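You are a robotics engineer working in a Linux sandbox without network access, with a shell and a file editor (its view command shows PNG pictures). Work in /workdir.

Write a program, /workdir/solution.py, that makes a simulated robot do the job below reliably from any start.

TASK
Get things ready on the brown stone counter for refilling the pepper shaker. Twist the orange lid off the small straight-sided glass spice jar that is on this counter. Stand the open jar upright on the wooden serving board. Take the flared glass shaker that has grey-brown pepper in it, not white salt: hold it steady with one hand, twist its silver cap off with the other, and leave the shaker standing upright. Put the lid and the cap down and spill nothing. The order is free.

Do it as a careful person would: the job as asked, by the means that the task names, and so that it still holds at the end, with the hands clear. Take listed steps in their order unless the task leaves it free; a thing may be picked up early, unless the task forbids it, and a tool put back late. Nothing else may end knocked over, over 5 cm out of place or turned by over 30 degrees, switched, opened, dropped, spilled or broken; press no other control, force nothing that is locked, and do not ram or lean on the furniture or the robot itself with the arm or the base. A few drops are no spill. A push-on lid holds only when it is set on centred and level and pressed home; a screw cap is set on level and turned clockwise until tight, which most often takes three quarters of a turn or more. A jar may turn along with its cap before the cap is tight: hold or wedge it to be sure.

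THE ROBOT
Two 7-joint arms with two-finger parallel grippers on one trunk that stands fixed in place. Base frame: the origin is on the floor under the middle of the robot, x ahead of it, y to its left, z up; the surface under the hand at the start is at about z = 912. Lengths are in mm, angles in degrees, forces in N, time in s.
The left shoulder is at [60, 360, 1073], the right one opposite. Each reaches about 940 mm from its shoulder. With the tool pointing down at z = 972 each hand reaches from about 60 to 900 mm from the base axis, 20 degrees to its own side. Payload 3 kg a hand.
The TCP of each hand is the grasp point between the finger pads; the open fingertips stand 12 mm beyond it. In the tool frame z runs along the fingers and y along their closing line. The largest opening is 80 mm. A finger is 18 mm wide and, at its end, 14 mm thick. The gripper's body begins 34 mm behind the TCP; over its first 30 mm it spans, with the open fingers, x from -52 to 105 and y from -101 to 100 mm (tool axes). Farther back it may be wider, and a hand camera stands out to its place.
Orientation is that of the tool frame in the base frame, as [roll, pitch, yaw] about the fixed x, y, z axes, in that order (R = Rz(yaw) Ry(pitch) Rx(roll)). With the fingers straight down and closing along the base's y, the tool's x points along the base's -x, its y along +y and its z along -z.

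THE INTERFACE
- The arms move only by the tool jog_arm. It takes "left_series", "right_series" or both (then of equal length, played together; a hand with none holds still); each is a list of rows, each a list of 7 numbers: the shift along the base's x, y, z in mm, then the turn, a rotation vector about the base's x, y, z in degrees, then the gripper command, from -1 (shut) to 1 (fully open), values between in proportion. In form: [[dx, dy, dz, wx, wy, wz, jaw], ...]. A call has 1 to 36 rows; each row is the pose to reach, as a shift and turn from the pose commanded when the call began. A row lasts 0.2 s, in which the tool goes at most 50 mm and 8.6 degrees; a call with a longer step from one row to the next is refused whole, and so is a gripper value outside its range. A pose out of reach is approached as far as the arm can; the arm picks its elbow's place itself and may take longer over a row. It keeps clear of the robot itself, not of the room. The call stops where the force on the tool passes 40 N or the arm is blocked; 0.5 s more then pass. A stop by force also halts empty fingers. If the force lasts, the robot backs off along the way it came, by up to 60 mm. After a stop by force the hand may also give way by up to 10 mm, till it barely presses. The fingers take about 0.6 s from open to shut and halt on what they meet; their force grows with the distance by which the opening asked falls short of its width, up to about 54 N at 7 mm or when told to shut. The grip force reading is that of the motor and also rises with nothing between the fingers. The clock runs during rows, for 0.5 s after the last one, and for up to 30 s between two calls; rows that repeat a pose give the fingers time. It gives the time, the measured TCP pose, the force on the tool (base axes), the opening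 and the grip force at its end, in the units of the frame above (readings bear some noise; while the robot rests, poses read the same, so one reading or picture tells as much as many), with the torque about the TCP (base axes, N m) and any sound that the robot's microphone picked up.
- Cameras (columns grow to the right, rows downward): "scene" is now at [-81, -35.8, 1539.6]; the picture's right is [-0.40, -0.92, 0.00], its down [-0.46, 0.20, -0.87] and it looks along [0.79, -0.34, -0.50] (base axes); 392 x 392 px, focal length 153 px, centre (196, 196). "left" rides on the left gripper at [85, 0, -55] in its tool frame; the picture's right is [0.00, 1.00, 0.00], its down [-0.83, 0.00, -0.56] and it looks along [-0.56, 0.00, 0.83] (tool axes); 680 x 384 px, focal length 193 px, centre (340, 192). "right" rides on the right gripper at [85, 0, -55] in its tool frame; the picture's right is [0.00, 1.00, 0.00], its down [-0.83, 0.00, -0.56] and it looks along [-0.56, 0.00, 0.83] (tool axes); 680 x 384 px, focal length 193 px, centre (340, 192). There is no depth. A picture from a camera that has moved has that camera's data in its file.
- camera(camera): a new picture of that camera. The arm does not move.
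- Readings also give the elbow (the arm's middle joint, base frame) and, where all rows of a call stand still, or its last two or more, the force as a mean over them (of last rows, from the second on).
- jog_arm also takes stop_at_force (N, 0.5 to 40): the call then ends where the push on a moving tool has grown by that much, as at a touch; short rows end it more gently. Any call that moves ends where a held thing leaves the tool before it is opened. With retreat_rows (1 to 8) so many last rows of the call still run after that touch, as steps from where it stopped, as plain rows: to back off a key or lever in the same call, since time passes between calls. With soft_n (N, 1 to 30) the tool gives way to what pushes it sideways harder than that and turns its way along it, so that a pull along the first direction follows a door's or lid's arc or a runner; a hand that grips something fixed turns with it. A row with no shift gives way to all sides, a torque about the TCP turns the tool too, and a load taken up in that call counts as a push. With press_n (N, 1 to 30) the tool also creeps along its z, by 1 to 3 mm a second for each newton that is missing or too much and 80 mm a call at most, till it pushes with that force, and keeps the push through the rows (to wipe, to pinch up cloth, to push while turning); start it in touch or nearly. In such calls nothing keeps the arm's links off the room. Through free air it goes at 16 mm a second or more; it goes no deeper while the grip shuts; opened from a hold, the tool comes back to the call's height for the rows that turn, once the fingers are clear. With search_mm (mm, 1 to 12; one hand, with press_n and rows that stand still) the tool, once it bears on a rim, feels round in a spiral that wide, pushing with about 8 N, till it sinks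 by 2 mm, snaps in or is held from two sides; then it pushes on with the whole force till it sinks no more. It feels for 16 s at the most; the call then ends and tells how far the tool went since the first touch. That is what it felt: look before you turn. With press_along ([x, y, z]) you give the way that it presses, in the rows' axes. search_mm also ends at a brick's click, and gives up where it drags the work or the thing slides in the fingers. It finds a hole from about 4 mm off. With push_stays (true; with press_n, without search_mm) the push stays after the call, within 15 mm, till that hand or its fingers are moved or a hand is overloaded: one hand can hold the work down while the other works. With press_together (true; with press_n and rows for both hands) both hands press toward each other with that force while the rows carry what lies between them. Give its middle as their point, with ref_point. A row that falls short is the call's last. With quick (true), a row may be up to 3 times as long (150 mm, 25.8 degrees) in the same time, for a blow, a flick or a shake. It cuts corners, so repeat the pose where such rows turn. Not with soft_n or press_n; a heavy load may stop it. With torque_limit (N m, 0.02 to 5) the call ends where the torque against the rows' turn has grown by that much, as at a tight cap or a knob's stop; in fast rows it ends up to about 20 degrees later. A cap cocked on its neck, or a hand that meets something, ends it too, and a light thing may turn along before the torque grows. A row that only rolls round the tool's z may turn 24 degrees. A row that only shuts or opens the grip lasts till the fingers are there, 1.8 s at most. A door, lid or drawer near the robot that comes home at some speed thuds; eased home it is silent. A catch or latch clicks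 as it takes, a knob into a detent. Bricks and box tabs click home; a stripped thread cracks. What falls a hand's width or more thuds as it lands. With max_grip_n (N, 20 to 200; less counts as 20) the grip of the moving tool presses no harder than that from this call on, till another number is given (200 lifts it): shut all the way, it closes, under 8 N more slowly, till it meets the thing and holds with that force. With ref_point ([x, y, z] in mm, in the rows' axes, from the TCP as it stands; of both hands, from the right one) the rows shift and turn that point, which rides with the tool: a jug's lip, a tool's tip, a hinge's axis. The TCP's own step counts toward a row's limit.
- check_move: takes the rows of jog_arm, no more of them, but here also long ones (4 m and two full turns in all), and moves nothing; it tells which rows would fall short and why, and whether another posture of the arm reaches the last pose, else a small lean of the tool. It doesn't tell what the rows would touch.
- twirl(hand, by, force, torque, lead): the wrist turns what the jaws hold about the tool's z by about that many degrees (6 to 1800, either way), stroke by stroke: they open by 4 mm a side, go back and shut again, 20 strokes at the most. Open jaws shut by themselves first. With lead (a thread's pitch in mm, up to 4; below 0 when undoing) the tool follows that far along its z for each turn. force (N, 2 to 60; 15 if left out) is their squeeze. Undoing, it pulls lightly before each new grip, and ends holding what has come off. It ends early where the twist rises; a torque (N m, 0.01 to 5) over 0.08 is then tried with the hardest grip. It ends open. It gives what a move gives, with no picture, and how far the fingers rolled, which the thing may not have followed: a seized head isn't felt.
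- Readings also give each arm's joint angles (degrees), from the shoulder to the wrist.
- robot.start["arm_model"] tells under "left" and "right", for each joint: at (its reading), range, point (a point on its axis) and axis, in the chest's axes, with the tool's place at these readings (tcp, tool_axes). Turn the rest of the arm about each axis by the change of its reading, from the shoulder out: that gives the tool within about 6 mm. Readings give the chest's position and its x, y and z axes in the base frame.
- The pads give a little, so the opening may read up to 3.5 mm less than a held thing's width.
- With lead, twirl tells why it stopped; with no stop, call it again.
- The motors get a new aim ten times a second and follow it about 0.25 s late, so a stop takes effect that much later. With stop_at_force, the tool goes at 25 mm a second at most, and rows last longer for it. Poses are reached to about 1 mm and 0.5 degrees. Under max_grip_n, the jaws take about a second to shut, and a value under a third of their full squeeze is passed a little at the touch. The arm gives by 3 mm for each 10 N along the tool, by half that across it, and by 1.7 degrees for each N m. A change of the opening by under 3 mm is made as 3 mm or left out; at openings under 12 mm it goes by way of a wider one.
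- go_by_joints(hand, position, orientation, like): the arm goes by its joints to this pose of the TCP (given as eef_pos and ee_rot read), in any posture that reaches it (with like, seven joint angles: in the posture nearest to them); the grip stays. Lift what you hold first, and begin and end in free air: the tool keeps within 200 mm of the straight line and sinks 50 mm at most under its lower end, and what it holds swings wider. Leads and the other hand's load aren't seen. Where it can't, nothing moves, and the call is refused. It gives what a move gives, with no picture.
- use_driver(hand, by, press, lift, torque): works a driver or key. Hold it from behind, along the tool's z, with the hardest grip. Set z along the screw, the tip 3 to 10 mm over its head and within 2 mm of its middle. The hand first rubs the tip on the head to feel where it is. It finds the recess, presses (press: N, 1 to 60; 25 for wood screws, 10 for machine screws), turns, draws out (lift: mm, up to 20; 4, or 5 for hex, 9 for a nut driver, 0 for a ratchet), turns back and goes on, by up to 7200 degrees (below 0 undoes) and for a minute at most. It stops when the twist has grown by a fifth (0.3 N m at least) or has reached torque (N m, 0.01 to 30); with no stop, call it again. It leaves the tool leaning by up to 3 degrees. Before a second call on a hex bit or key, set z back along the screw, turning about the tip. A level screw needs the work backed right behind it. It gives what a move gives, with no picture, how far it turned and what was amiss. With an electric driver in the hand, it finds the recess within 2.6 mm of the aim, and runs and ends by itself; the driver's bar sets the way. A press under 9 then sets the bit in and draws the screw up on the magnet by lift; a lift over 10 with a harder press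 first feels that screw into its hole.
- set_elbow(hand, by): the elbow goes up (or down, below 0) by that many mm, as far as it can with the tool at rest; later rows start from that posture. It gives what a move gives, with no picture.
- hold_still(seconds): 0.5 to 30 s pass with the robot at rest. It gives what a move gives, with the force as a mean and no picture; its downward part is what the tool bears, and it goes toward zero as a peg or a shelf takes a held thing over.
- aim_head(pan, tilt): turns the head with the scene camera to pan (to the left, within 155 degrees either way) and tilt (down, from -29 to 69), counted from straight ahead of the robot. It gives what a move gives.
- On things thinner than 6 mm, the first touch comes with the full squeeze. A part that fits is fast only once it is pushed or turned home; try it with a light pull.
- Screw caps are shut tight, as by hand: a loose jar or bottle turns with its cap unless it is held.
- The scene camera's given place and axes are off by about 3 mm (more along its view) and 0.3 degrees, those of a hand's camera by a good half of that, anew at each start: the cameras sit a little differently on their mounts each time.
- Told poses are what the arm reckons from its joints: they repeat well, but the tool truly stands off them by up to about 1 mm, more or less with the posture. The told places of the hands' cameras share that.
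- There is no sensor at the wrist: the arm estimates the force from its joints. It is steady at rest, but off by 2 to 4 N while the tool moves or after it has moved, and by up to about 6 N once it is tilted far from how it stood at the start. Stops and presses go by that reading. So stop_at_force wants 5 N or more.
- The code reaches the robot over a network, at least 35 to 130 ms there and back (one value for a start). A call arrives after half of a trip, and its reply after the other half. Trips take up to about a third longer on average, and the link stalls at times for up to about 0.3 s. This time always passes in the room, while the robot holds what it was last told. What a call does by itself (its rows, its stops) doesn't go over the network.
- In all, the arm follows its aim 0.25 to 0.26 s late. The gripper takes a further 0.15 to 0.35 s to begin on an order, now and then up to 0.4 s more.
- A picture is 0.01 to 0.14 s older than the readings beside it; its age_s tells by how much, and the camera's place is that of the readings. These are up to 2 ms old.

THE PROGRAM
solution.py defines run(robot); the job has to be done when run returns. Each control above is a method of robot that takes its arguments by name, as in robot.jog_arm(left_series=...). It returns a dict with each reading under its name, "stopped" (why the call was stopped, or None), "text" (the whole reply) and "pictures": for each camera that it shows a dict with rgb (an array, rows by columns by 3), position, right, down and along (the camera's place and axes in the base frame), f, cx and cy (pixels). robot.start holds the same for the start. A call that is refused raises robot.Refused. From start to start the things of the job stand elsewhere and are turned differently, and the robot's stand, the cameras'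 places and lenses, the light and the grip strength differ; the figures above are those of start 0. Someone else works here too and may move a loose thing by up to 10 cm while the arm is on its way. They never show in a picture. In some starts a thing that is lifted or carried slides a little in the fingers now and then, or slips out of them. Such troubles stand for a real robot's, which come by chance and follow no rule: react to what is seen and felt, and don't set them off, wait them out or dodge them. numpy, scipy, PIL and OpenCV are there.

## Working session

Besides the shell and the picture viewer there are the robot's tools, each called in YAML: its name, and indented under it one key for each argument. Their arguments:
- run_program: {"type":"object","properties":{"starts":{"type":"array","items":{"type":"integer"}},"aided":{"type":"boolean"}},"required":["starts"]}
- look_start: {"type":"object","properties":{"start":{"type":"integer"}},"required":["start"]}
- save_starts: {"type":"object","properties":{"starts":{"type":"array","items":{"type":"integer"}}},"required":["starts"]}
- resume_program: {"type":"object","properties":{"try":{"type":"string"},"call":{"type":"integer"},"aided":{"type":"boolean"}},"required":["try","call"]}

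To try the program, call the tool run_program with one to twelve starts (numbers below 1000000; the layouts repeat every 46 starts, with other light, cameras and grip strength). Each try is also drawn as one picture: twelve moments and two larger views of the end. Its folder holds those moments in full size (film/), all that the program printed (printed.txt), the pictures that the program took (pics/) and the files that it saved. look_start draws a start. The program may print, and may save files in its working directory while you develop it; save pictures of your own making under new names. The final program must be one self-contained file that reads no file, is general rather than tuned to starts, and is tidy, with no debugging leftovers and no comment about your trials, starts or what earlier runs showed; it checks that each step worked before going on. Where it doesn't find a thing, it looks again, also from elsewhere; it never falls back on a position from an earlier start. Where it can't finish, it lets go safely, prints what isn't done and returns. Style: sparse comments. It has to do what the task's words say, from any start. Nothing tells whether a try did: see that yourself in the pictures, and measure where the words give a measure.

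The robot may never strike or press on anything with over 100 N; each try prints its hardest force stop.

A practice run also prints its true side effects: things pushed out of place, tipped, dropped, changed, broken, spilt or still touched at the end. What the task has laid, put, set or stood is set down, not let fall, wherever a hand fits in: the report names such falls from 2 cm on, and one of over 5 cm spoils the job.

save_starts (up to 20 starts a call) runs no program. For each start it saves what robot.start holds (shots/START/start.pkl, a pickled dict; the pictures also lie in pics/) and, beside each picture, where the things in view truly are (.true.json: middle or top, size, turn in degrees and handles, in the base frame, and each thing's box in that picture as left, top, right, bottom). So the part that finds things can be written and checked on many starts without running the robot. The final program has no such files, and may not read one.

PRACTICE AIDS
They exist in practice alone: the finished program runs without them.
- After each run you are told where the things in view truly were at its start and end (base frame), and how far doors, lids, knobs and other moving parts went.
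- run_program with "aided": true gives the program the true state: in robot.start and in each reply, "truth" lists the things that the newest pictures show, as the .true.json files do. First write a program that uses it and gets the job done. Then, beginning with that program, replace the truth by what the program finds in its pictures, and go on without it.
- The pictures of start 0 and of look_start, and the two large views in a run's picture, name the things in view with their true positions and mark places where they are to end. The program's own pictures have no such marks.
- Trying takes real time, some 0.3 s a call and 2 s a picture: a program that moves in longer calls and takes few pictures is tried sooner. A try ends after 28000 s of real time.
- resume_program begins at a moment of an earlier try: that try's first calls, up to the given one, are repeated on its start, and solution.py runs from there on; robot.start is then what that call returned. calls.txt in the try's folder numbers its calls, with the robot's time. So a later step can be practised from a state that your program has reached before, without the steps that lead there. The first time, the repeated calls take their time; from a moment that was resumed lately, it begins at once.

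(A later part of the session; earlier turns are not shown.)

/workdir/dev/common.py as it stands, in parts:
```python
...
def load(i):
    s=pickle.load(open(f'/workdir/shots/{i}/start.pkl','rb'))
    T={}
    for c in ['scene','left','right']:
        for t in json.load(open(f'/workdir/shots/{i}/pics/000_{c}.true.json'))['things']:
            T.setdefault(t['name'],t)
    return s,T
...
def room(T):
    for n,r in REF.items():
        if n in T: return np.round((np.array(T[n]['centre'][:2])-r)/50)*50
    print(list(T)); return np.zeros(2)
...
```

View /workdir/dev/m1.png

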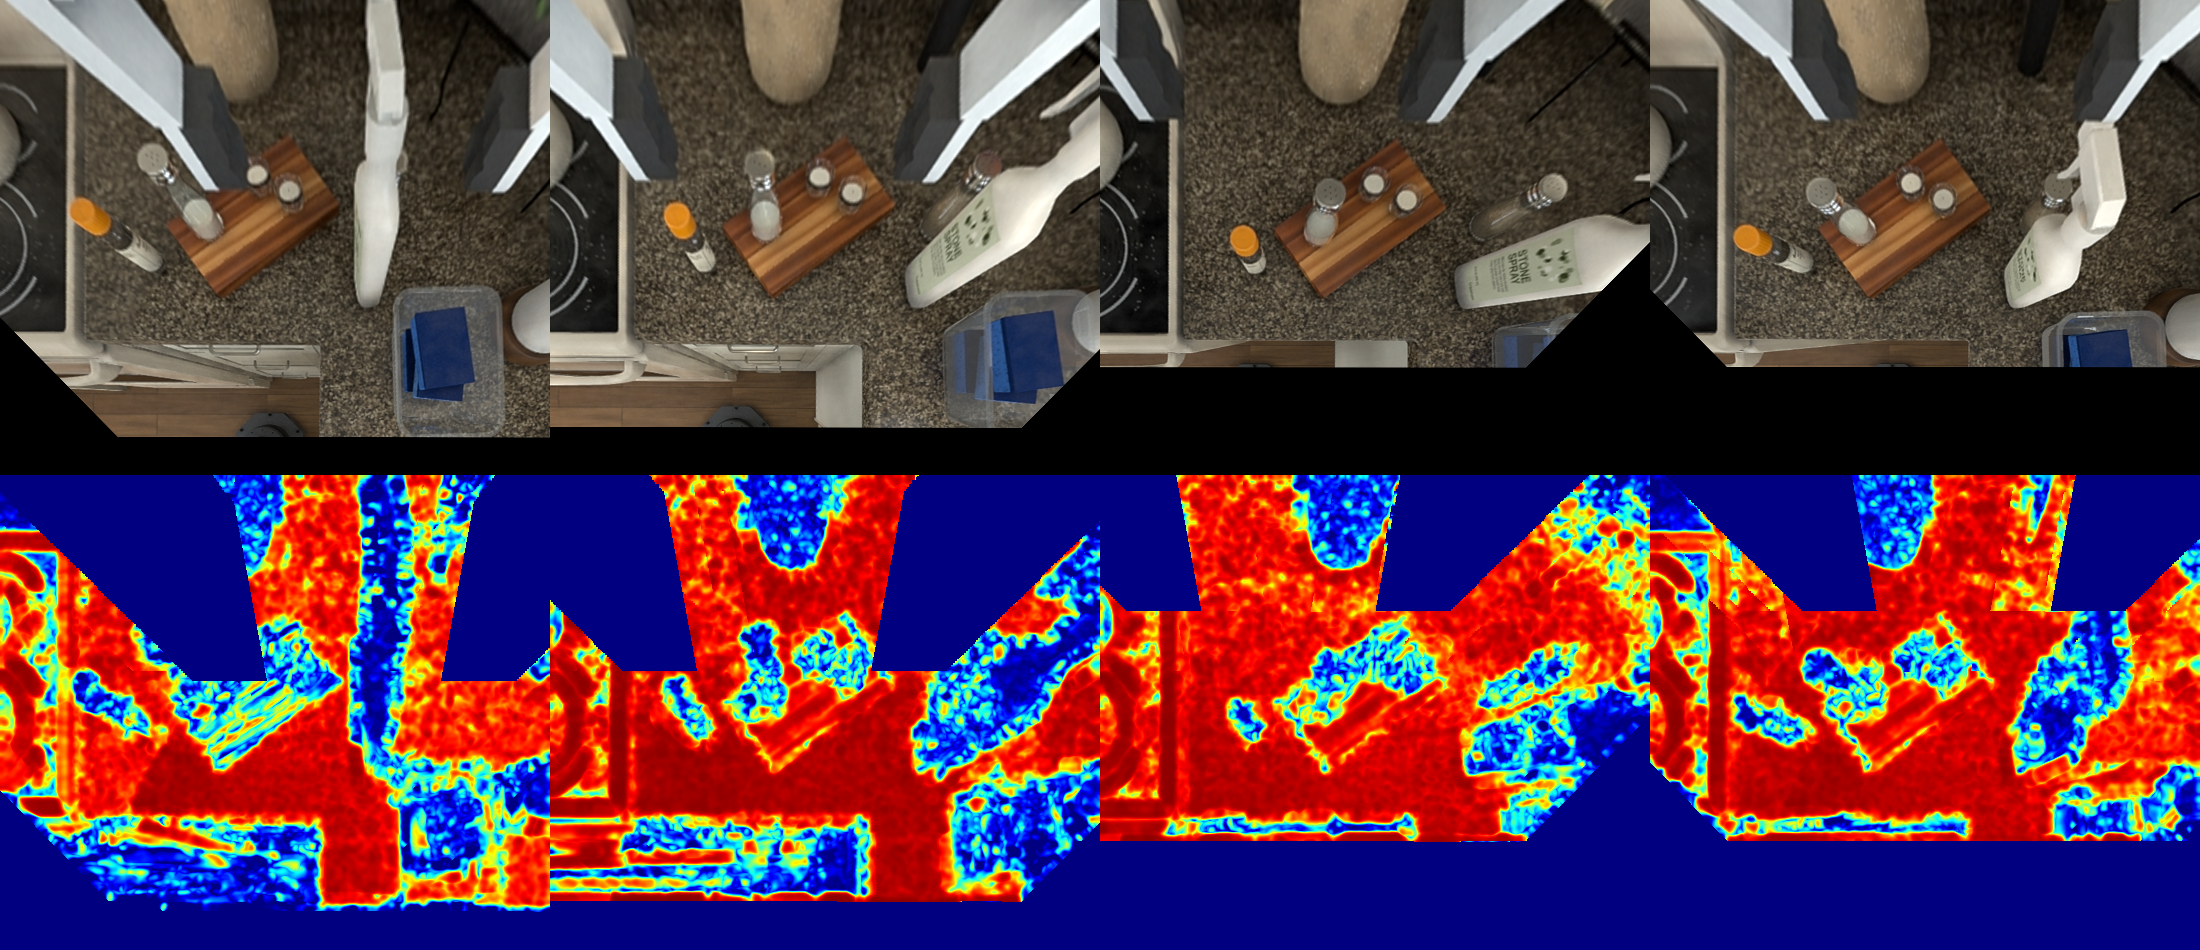

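```bash
cd /workdir; ls; ls dev runs; cat dev/common.py; cat dev/base.py
```

```text
dev
pics
runs
shots
solution.py
start0
dev:
base.py
common.py
crop.py
kin.py
lay.py
m1.png
m2.png
m3.png
mont.py
mp.py
o1.png
o1.py
t1.py
v1.py

runs:
004_start0
005_start0
006_start0
007_start1
007_start3
007_start4
007_start5
007_start6
007_start7
008_start4
008_start6
009_start4
009_start6
import pickle,json,numpy as np,cv2
def load(i):
    s=pickle.load(open(f'/workdir/shots/{i}/start.pkl','rb'))
    T={}
    for c in ['scene','left','right']:
        for t in json.load(open(f'/workdir/shots/{i}/pics/000_{c}.true.json'))['things']:
            T.setdefault(t['name'],t)
    return s,T
def proj(p,X):
    d=np.asarray(X,float)-np.asarray(p['position'])
    z=d@np.asarray(p['along'])
    return np.stack([p['cx']+p['f']*(d@np.asarray(p['right']))/z,p['cy']+p['f']*(d@np.asarray(p['down']))/z],-1),z
def ortho(p,z=912,x0=100,x1=1000,y0=-900,y1=300,res=1.0):
    xs=np.arange(x1,x0,-res); ys=np.arange(y1,y0,-res)
    X,Y=np.meshgrid(xs,ys,indexing='ij')
    uv,d=proj(p,np.stack([X,Y,np.full_like(X,z)],-1))
    uv[d<=0]=-10
    return cv2.remap(p['rgb'],(uv[...,0]-.5).astype('f4'),(uv[...,1]-.5).astype('f4'),cv2.INTER_CUBIC)
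REF={'stone counter spray bottle':(440,-583),'stone counter spray trigger':(481,-578),'kettle whistle cap':(700,77),'blue sponge':(279,-697),'kettle lid':(700,200)}
def room(T):
    for n,r in REF.items():
        if n in T: return np.round((np.array(T[n]['centre'][:2])-r)/50)*50
    print(list(T)); return np.zeros(2)
from PIL import Image
def pic(path):
    p=json.load(open(path.replace('.png','.json')))
    for k in('position','right','down','along'): p[k]=np.array(p[k],float)
    p['rgb']=np.array(Image.open(path).convert('RGB')); return p
def ray(p,u,v):
    d=p['along']+p['right']*(u-p['cx'])/p['f']+p['down']*(v-p['cy'])/p['f']; return d/np.linalg.norm(d)
def tri(obs):
    A=np.zeros((3,3));b=np.zeros(3)
    for p,u,v in obs:
        d=ray(p,u,v);M=np.eye(3)-np.outer(d,d);A+=M;b+=M@p['position']
    return np.linalg.solve(A,b)
def plane_view(p,o,ex,ey,w,h,res):
    a,b=np.meshgrid(np.arange(w)*res,np.arange(h)*res)
    X=np.array(o,float)+a[...,None]*np.array(ex)+b[...,None]*np.array(ey)
    uv,d=proj(p,X); uv[d<=0]=-10
    return cv2.remap(p['rgb'],(uv[...,0]-.5).astype('f4'),(uv[...,1]-.5).astype('f4'),cv2.INTER_CUBIC)
import numpy as np, time, pickle
from scipy.spatial.transform import Rotation as Rot

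def side(az,cam=-1):
    z=np.array([np.cos(np.radians(az)),np.sin(np.radians(az)),0]); x=np.array([0,0,cam*1.]); return np.c_[x,np.cross(z,x),z]
def down(yaw=0,pitch=0):
    return Rot.from_euler('z',yaw,degrees=True).as_matrix()@Rot.from_euler('y',pitch,degrees=True).as_matrix()@np.diag([-1.,1,-1])
VERB=False
LOG=open('log.txt','w')
def log(*a,**k): print(*a,file=LOG,flush=True)

STD=('clock','left_','right_','chest','head pan','left joints allow','right joints allow')
class B:
    def __init__(s,robot):
        s.r=robot; s.last=robot.start; s.jaw={'left':1,'right':1}; s.T={}; s.upd(robot.start); s.n=0; s.log=[]; s.cmd={h:s.pose(h) for h in('left','right')}
    def upd(s,r):
        t=r.get('truth')
        if t:
            if isinstance(t,dict): t=t.get('things',t)
            for k in t: s.T[k['name']]=k
    def pose(s,h):
        return np.array(s.last[h+'_eef_pos']),Rot.from_euler('xyz',s.last[h+'_ee_rot'],degrees=True).as_matrix()
    def call(s,name,**k):
        r=getattr(s.r,name)(**k); s.n+=1
        s.upd(r)
        if 'left_eef_pos' in r:
            s.last=r
            extra=[l for l in r['text'].split('\n') if not l.startswith(STD)]
            log(s.n,name,{a:b for a,b in k.items() if 'series' not in a},'t',r['clock'],*[f"{h[0].upper()} {r[h+'_eef_pos']} w{r[h+'_width']} g{r[h+'_grasp_force']} F{r[h+'_wrist_force']} M{r[h+'_ft_torque']}" for h in('left','right')],'STOP '+str(r['stopped']) if r['stopped'] else '',extra,flush=True)
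        return r
    def look(s,*cams,names=()):
        for c in cams: s.call('camera',camera=c)
        s.log.append((cams,s.last['right_eef_pos'],dict(s.T)))
        pickle.dump(s.log,open('log.pkl','wb'))
        log('   truth',[(n,s.T[n]['centre'],s.T[n].get('tilt'),s.T[n].get('yaw')) for n in names if n in s.T])
    def move(s,h,p=None,R=None,jaw=None,step=40,turn=7,hold=0,**k):
        p0,R0=s.cmd[h]
        if jaw is not None: s.jaw[h]=jaw
        d=np.zeros(3) if p is None else np.array(p)-p0
        w=np.zeros(3) if R is None else np.degrees(Rot.from_matrix(R@R0.T).as_rotvec())
        n=max(1,int(np.ceil(max(np.linalg.norm(d)/step,np.linalg.norm(w)/turn))))
        rows=[[*map(float,d*(i+1)/n),*map(float,w*(i+1)/n),s.jaw[h]] for i in range(n)]
        rows+=[rows[-1]]*hold
        s.cmd[h]=(p0+d,Rot.from_rotvec(w,degrees=True).as_matrix()@R0)
        for i in range(0,len(rows),36):
            part=np.array(rows[i:i+36])
            if i: part[:,:6]-=np.array(rows[i-1][:6])
            r=s.call('jog_arm',**{h+'_series':part.tolist()},**k)
            if r['stopped']:
                s.cmd[h]=s.pose(h); break
        if VERB: log('      cmd',np.round(s.cmd[h][0],1),'err',np.round(s.pose(h)[0]-s.cmd[h][0],1),np.round(Rot.from_matrix(s.pose(h)[1]@s.cmd[h][1].T).as_rotvec(degrees=True),1),'q',r[h+'_joint angles'],'elbow',r[h+'_elbow'])
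        return r
def J(w): return w/40-1
```

```bash
cd /workdir; cat dev/kin.py; cat dev/v1.py; cat dev/lay.py; cat dev/mp.py dev/crop.py; cat solution.py | tail -80
```

```text
import numpy as np, pickle
from scipy.spatial.transform import Rotation as Rot
from scipy.optimize import least_squares
S=pickle.load(open('/workdir/shots/0/start.pkl','rb'))
AM=S['arm_model']; CH=np.array(S['chest position'])
def fk(h,q):
    m=AM[h]; R=np.eye(3); t=np.zeros(3); pts=[]
    for k in range(7):
        p=np.array(m['point'][k]); a=np.array(m['axis'][k]); a=a/np.linalg.norm(a)
        pts.append(R@p+t+CH)
        Rk=Rot.from_rotvec(a*np.radians(q[k]-m['at'][k])).as_matrix()
        t=R@(p-Rk@p)+t; R=R@Rk
    return R@np.array(m['tcp'])+t+CH, R@np.array(m['tool_axes']).T, np.array(pts)
def ik(h,p,R,q0,w=0.02):
    rg=np.array(AM[h]['range'])
    def f(q):
        pp,RR,_=fk(h,q)
        return np.r_[pp-p,200*Rot.from_matrix(RR@R.T).as_rotvec(),w*(q-q0)]
    r=least_squares(f,np.clip(q0,rg[:,0]+3.1,rg[:,1]-3.1),bounds=(rg[:,0]+3,rg[:,1]-3))
    return r.x,np.linalg.norm(r.fun[:6])
def side(az,cam=-1):
    z=np.array([np.cos(np.radians(az)),np.sin(np.radians(az)),0]); x=np.array([0,0,cam*1.]); return np.c_[x,np.cross(z,x),z]
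if __name__=='__main__':
    np.set_printoptions(precision=0,suppress=True,linewidth=200)
    rng=np.random.default_rng(0)
    for az in(-45,-70,-90):
      print(az)
      for k in range(8):
        q0=np.array(AM['left']['at'])+rng.normal(0,40,7)*(k>0)
        q,e=ik('left',np.array([430,-200,1100.]),side(az),q0)
        p,R,pts=fk('left',q)
        print(q,round(e,1),'elbow',pts[3],'wrist',pts[4])
from common import *
import glob,sys,time
from scipy import ndimage as ni
def views(d,n=10):
    fs=sorted(glob.glob(d+'/pics/*_right.png'))[1:n+1]
    return [pic(f) for f in fs]
RES=2.0
XS=np.arange(150,1100,RES); YS=np.arange(-950,150,RES)
GX,GY=np.meshgrid(XS,YS,indexing='ij')
def selfmask():
    m=np.ones((384,680),np.uint8); m[334:]=0
    P=np.array([(222,234),(276,234),(276,300),(228,340),(120,340)])
    cv2.fillPoly(m,[P],0); cv2.fillPoly(m,[P*[-1,1]+[680,0]],0); m[:2]=0; m[:,:2]=0; m[:,-2:]=0
    return m
SM=selfmask()
def flat(p,z):
    uv,d=proj(p,np.stack([GX,GY,np.full_like(GX,z)],-1)); uv[d<=1]=-10
    u=(uv[...,0]-.5).astype('f4');v=(uv[...,1]-.5).astype('f4')
    return cv2.remap(p['rgb'].astype('f4'),u,v,cv2.INTER_CUBIC),cv2.remap(SM,u,v,cv2.INTER_NEAREST)>0
def G(a,s): return cv2.GaussianBlur(a,(0,0),s)
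def tex(o):
    g=np.log(np.maximum(o.mean(2),0)+10); return G(g,0.9)-G(g,2.5)
if __name__=='__main__':
  V=views(sys.argv[1]); t=time.time()
  O=[flat(p,912) for p in V]; Tx=[tex(o) for o,m in O]
  S=2.5
  E=[G(a*a,S) for a in Tx]
  best=np.zeros((len(V),)+GX.shape,'f4')
  for i in range(len(V)):
    for j in range(i):
        c=G(Tx[i]*Tx[j],S)*2/(E[i]+E[j]+2e-4)*(O[i][1]&O[j][1])
        best[i]=np.maximum(best[i],c);best[j]=np.maximum(best[j],c)
  print(time.time()-t)
  rows=[]
  for i in(1,3,7,9):
    o=np.clip(O[i][0]*1.3,0,255).astype('u1'); b=cv2.applyColorMap((np.clip(best[i],0,1)*255).astype('u1'),cv2.COLORMAP_JET)[...,::-1]
    rows.append(np.vstack([o[::-1,::-1],b[::-1,::-1]]))
  Image.fromarray(np.hstack(rows)).save('m1.png')
import pickle,json,glob
for i in range(50):
    s=pickle.load(open(f'shots/{i}/start.pkl','rb'))
    T={}
    for c in ['scene','left','right']:
        for t in json.load(open(f'shots/{i}/pics/000_{c}.true.json'))['things']:
            T.setdefault(t['name'],t)
    def f(n):
        if n not in T: return None
        t=T[n]; return [int(x) for x in t['centre']]
    print(i,'L',s['left_eef_pos'],'R',s['right_eef_pos'],s['head pan, tilt'],s['chest position'])
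    print('   jar',f('spice jar'),T['spice jar']['size'],'pep',f('pepper shaker'),T['pepper shaker']['size'],'salt',f('salt shaker'),'board',f('wooden serving board'),T['wooden serving board']['size'],T['wooden serving board']['yaw'])
    print('   ',[(n,f(n)) for n in T if n not in('spice jar','pepper shaker','salt shaker','wooden serving board','lid','pepper shaker cap','salt shaker cap')])
import sys
from PIL import Image, ImageDraw
out=sys.argv[1]; nc=int(sys.argv[2]); fs=sys.argv[3:]
ims=[Image.open(f).convert('RGB') for f in fs]
w=max(i.size[0] for i in ims); h=max(i.size[1] for i in ims)
nr=(len(ims)+nc-1)//nc
M=Image.new('RGB',(w*nc,h*nr))
for k,im in enumerate(ims):
    ImageDraw.Draw(im).text((4,4),fs[k].split('/')[-1],fill=(255,255,0))
    M.paste(im,((k%nc)*w,(k//nc)*h))
M.save(out)
import sys
from PIL import Image, ImageDraw
out=sys.argv[1]; nc=int(sys.argv[2]); box=tuple(map(int,sys.argv[3].split(','))); z=float(sys.argv[4]); fs=sys.argv[5:]
ims=[Image.open(f).convert('RGB').crop(box) for f in fs]
ims=[i.resize((int(i.size[0]*z),int(i.size[1]*z)),Image.BICUBIC) for i in ims]
w,h=ims[0].size
nr=(len(ims)+nc-1)//nc
M=Image.new('RGB',(w*nc,h*nr))
for k,im in enumerate(ims):
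    ImageDraw.Draw(im).text((4,4),fs[k].split('/')[-1],fill=(255,255,0))
    M.paste(im,((k%nc)*w,(k//nc)*h))
M.save(out)
import numpy as np, time, pickle
from scipy.spatial.transform import Rotation as Rot

def side(az,cam=-1):
    z=np.array([np.cos(np.radians(az)),np.sin(np.radians(az)),0]); x=np.array([0,0,cam*1.]); return np.c_[x,np.cross(z,x),z]
def down(yaw=0,pitch=0):
    return Rot.from_euler('z',yaw,degrees=True).as_matrix()@Rot.from_euler('y',pitch,degrees=True).as_matrix()@np.diag([-1.,1,-1])
VERB=False
LOG=open('log.txt','w')
def log(*a,**k): print(*a,file=LOG,flush=True)

STD=('clock','left_','right_','chest','head pan','left joints allow','right joints allow')
class B:
    def __init__(s,robot):
        s.r=robot; s.last=robot.start; s.jaw={'left':1,'right':1}; s.T={}; s.upd(robot.start); s.n=0; s.log=[]; s.cmd={h:s.pose(h) for h in('left','right')}
    def upd(s,r):
        t=r.get('truth')
        if t:
            if isinstance(t,dict): t=t.get('things',t)
            for k in t: s.T[k['name']]=k
    def pose(s,h):
        return np.array(s.last[h+'_eef_pos']),Rot.from_euler('xyz',s.last[h+'_ee_rot'],degrees=True).as_matrix()
    def call(s,name,**k):
        r=getattr(s.r,name)(**k); s.n+=1
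        s.upd(r)
        if 'left_eef_pos' in r:
            s.last=r
            extra=[l for l in r['text'].split('\n') if not l.startswith(STD)]
            log(s.n,name,{a:b for a,b in k.items() if 'series' not in a},'t',r['clock'],*[f"{h[0].upper()} {r[h+'_eef_pos']} w{r[h+'_width']} g{r[h+'_grasp_force']} F{r[h+'_wrist_force']} M{r[h+'_ft_torque']}" for h in('left','right')],'STOP '+str(r['stopped']) if r['stopped'] else '',extra,flush=True)
        return r
    def look(s,*cams,names=()):
        for c in cams: s.call('camera',camera=c)
        s.log.append((cams,s.last['right_eef_pos'],dict(s.T)))
        pickle.dump(s.log,open('log.pkl','wb'))
        log('   truth',[(n,s.T[n]['centre'],s.T[n].get('tilt'),s.T[n].get('yaw')) for n in names if n in s.T])
    def move(s,h,p=None,R=None,jaw=None,step=40,turn=7,hold=0,**k):
        p0,R0=s.cmd[h]
        if jaw is not None: s.jaw[h]=jaw
        d=np.zeros(3) if p is None else np.array(p)-p0
        w=np.zeros(3) if R is None else np.degrees(Rot.from_matrix(R@R0.T).as_rotvec())
        n=max(1,int(np.ceil(max(np.linalg.norm(d)/step,np.linalg.norm(w)/turn))))
        rows=[[*map(float,d*(i+1)/n),*map(float,w*(i+1)/n),s.jaw[h]] for i in range(n)]
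        rows+=[rows[-1]]*hold
        s.cmd[h]=(p0+d,Rot.from_rotvec(w,degrees=True).as_matrix()@R0)
        for i in range(0,len(rows),36):
            part=np.array(rows[i:i+36])
            if i: part[:,:6]-=np.array(rows[i-1][:6])
            r=s.call('jog_arm',**{h+'_series':part.tolist()},**k)
            if r['stopped']:
                s.cmd[h]=s.pose(h); break
        if VERB: log('      cmd',np.round(s.cmd[h][0],1),'err',np.round(s.pose(h)[0]-s.cmd[h][0],1),np.round(Rot.from_matrix(s.pose(h)[1]@s.cmd[h][1].T).as_rotvec(degrees=True),1),'q',r[h+'_joint angles'],'elbow',r[h+'_elbow'])
        return r
def J(w): return w/40-1
def run(robot):
    b=B(robot)
    r=b.call('go_by_joints',hand='left',position=[430,170,1200],orientation=[0,90,-90],like=[10,-20,10,140,90,70,-150])
    b.cmd['left']=b.pose('left')
    jar=b.T['spice jar']['centre'][0]>500
    n='spice jar' if jar else 'pepper shaker'
    N=(n,)
    p=np.array(b.T[n]['centre'])
    b.move('right',[p[0],p[1],1150],down()); b.look('right',names=N)
    for z in((1016,1014,1012,1011,1010,1009,984,987,990,993,996,999,1003) if jar else (1014,1012,1010,1008,1006,1004,1002,994,991,988)):
        out=[]
        for yaw in(0,10,20):
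            p=np.array(b.T[n]['centre'])
            b.move('right',[p[0],p[1],b.cmd['right'][0][2]],down(yaw))
            b.move('right',[p[0],p[1],z],down(yaw),step=20)
            r=b.move('right',jaw=-1,hold=2)
            b.move('right',[p[0],p[1],z+8],down(yaw),step=5)
            r=b.move('right',[p[0],p[1],z-5],down(yaw),step=2.5,stop_at_force=6)
            b.move('right',jaw=J(64),hold=1)
            b.look('right',names=N)
            d=np.array(b.T[n]['centre'])-p
            out.append((r['right_width'],round(float(np.linalg.norm(d[:2])))))
        print(z,out)
```

```bash
cd /workdir; python3 dev/mp.py dev/m1.png 3 $(ls runs/007_start3/pics/*_right.png | head -12); ls runs/007_start3 runs/007_start3/pics; cat runs/007_start3/log.txt | cut -c1-250 | head -60
```

```text
runs/007_start3:
calls.txt
film
film.png
log.pkl
pics
printed.txt
solution.py

runs/007_start3/pics:
000_left.json
000_left.png
000_right.json
000_right.png
000_scene.json
000_scene.png
004_right.json
004_right.png
006_right.json
006_right.png
008_right.json
008_right.png
010_right.json
010_right.png
013_right.json
013_right.png
015_right.json
015_right.png
017_right.json
017_right.png
020_right.json
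020_right.png
022_right.json
022_right.png
024_right.json
024_right.png
027_right.json
027_right.png
029_right.json
029_right.png
031_right.json
031_right.png
035_right.json
035_right.png
038_right.json
038_right.png
040_right.json
040_right.png
043_right.json
043_right.png
045_right.json
045_right.png
047_right.json
047_right.png
050_right.json
050_right.png
052_right.json
052_right.png
057_right.json
057_right.png
060_right.json
060_right.pngcat: runs/007_start3/log.txt: No such file or directory
```

View /workdir/dev/m1.png

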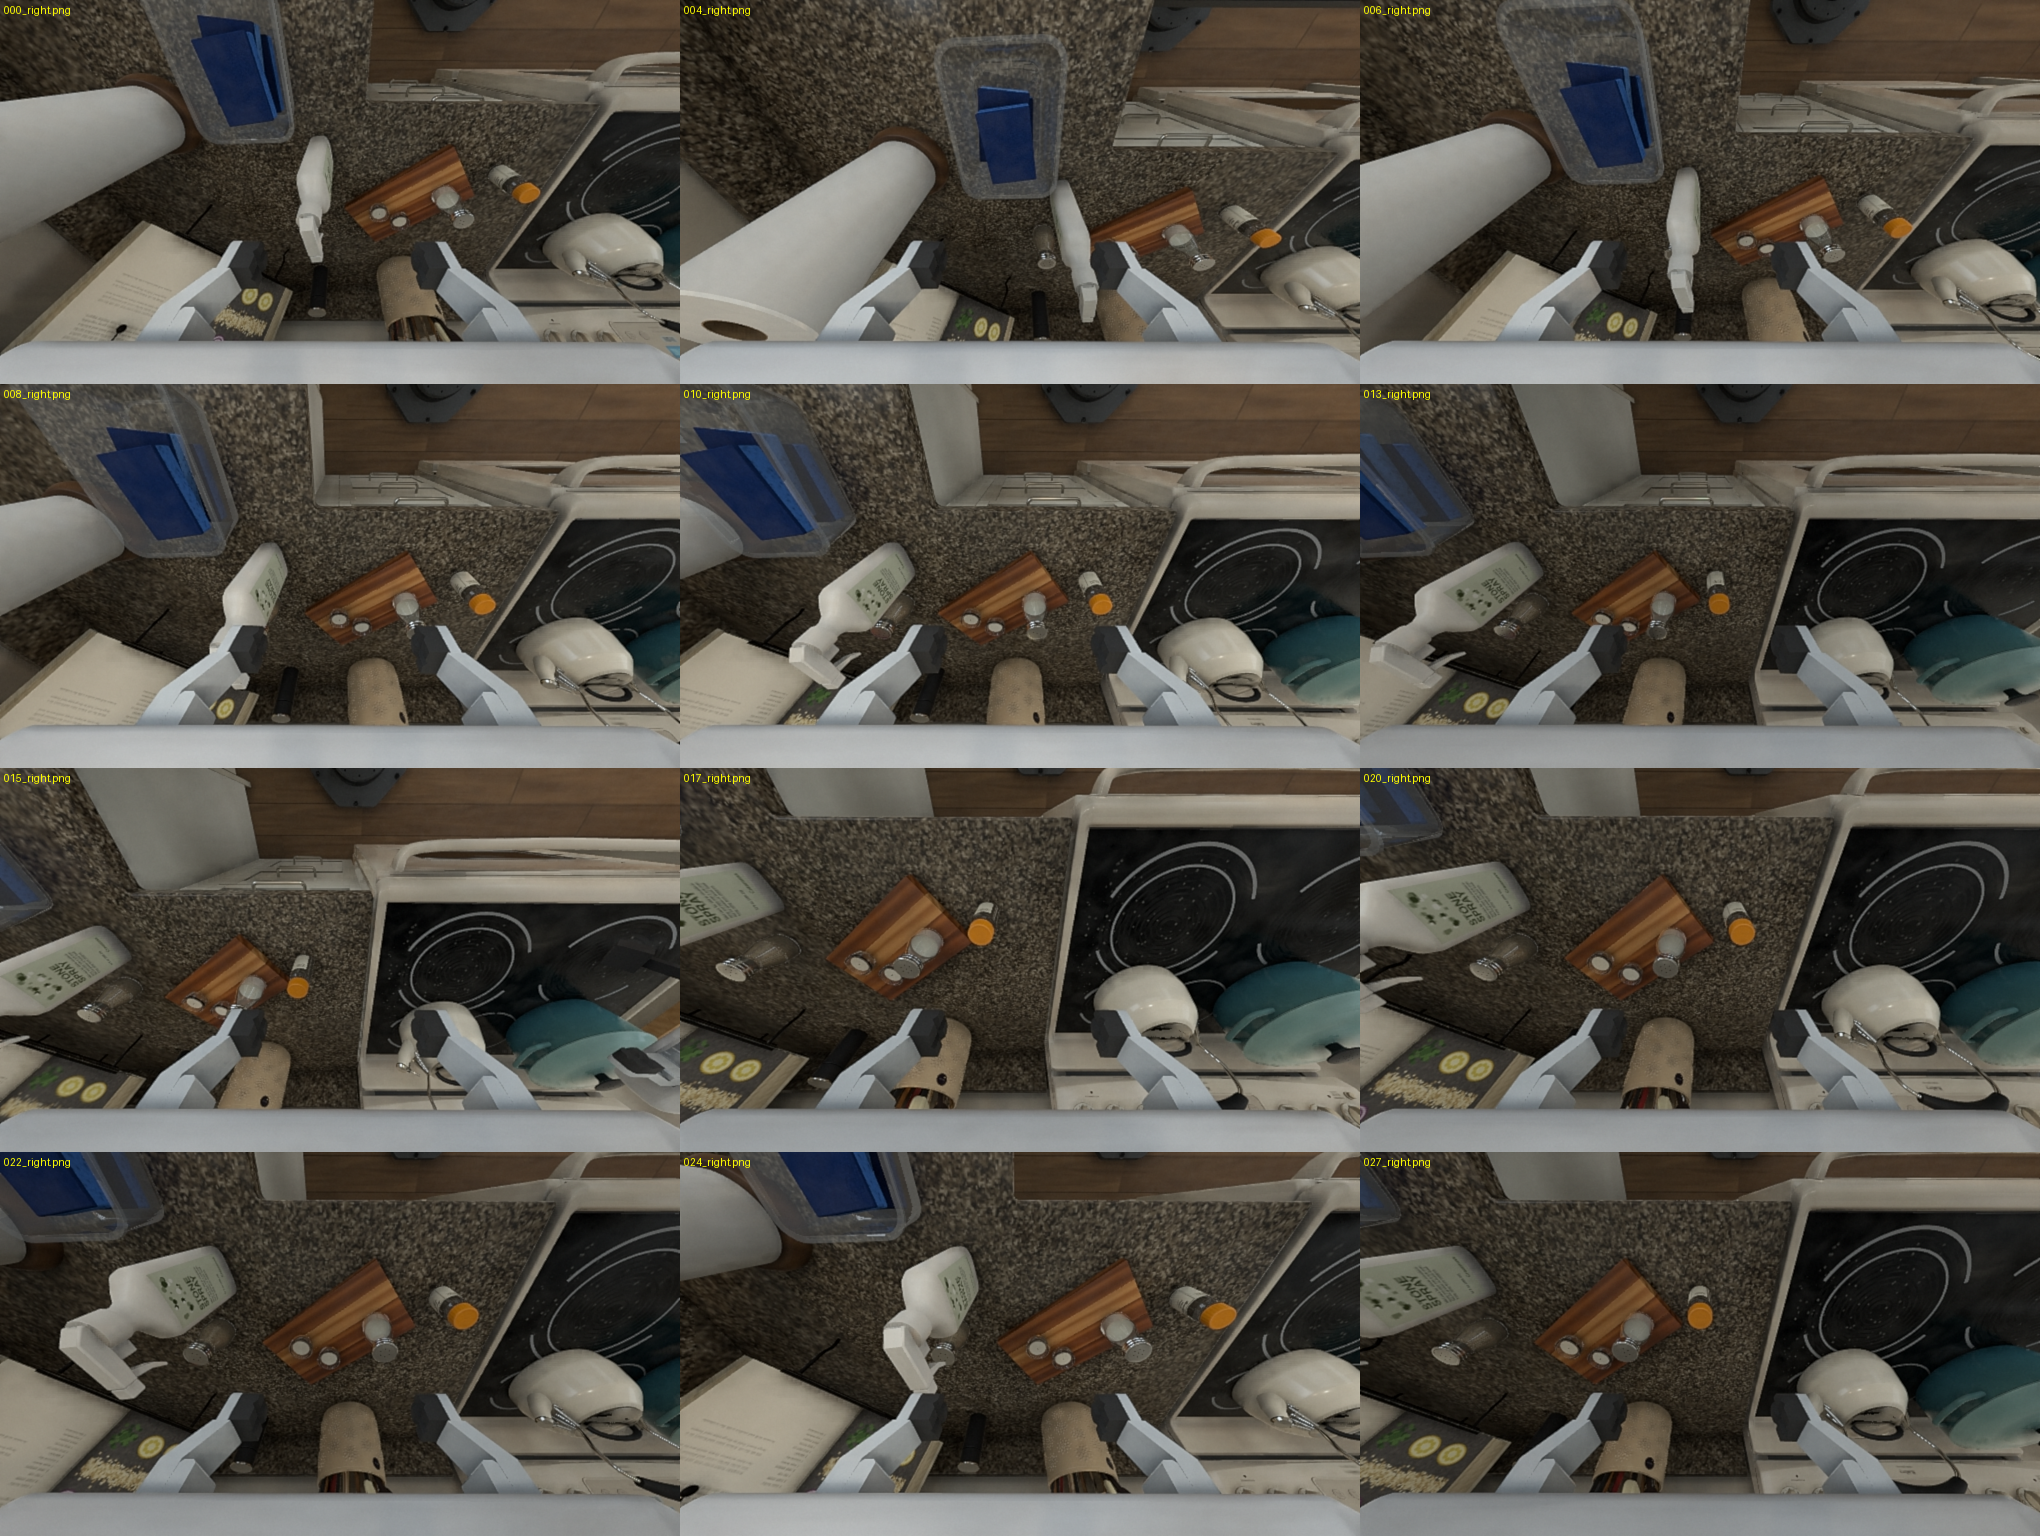

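```bash
cd /workdir/dev; cat > laymap.py <<'E'
from common import *
from PIL import ImageDraw
W=250;H=200
M=Image.new('RGB',(W*8,H*6),'white')
for i in range(46):
    s,T=load(i); off=room(T)
    im=Image.new('RGB',(W,H),(200,190,170)); d=ImageDraw.Draw(im)
    def P(x,y): return ((100-y)/4,(1000-x)/4)
    d.line([P(320+off[0],100),P(320+off[0],-485+off[1]),P(200,-485+off[1])],fill='black')
    d.line([P(320+off[0],-15+off[1]),P(1000,-15+off[1])],fill='black')
    d.line([P(650+off[0],-37+off[1]),P(650+off[0],-540+off[1]),P(330+off[0],-860+off[1])],fill='gray')
    def rect(c,sz,yaw,col):
        a=np.radians(yaw);u=np.array([np.cos(a),np.sin(a)]);v=np.array([-u[1],u[0]])
        d.polygon([P(*(np.array(c[:2])+u*sz[0]/2*p+v*sz[1]/2*q)) for p,q in((1,1),(1,-1),(-1,-1),(-1,1))],fill=col)
    def circ(c,r,col):
        x,y=P(*c[:2]); d.ellipse([x-r/4,y-r/4,x+r/4,y+r/4],fill=col)
    b=T['wooden serving board']; rect(b['centre'],b['size'],b['yaw'],(150,70,30))
    rect((440+off[0],-583+off[1]),(110,46),0,'white')
    for n,t in T.items():
        if 'tealight' in n or 'candle' in n: circ(t['centre'],22,'gray')
    if 'salt shaker' in T: circ(T['salt shaker']['centre'],28,'white')
    circ(T['spice jar']['centre'],22,'orange'); circ(T['pepper shaker']['centre'],28,'black')
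    d.text((2,2),f"{i} off{off.astype(int)}",fill='blue'); d.rectangle([0,0,W-1,H-1],outline='blue')
    M.paste(im,(i%8*W,i//8*H))
    if i<1: print({n:(t['centre'],t.get('size')) for n,t in T.items()})
M.save('m1.png')
E
python3 laymap.py
```

```text
{'spice jar': ([490.0, -143.0, 962.0], [43.0, 43.0, 100.0]), 'wooden serving board': ([691.0, -285.0, 922.0], [290.0, 162.0, 20.0]), 'pepper shaker': ([551.0, -270.0, 961.0], [57.0, 55.0, 99.0]), 'stone counter spray trigger': ([481.0, -578.0, 1123.0], None), 'stone counter spray bottle': ([440.0, -583.0, 1034.0], [110.0, 46.0, 244.0]), 'pepper shaker cap': ([551.0, -270.0, 1007.0], [42.0, 42.0, 15.0]), 'lid': ([490.0, -143.0, 1006.0], [39.0, 39.0, 18.0]), 'kettle whistle cap': ([700.0, 77.0, 1045.0], None), 'salt shaker cap': ([669.0, -367.0, 1027.0], [42.0, 42.0, 15.0]), 'kettle lid': ([700.0, 200.0, 1062.0], [111.0, 111.0, 45.0]), 'salt shaker': ([669.0, -367.0, 981.0], [57.0, 55.0, 99.0]), 'stovetop kettle': ([700.0, 182.0, 1050.0], [242.0, 201.0, 269.0]), 'blue sponge': ([279.0, -697.0, 991.0], None), 'right front knob': ([877.0, 51.0, 1127.0], None), 'tealight': ([659.0, -241.0, 943.0], [36.0, 36.0, 11.0])}
```

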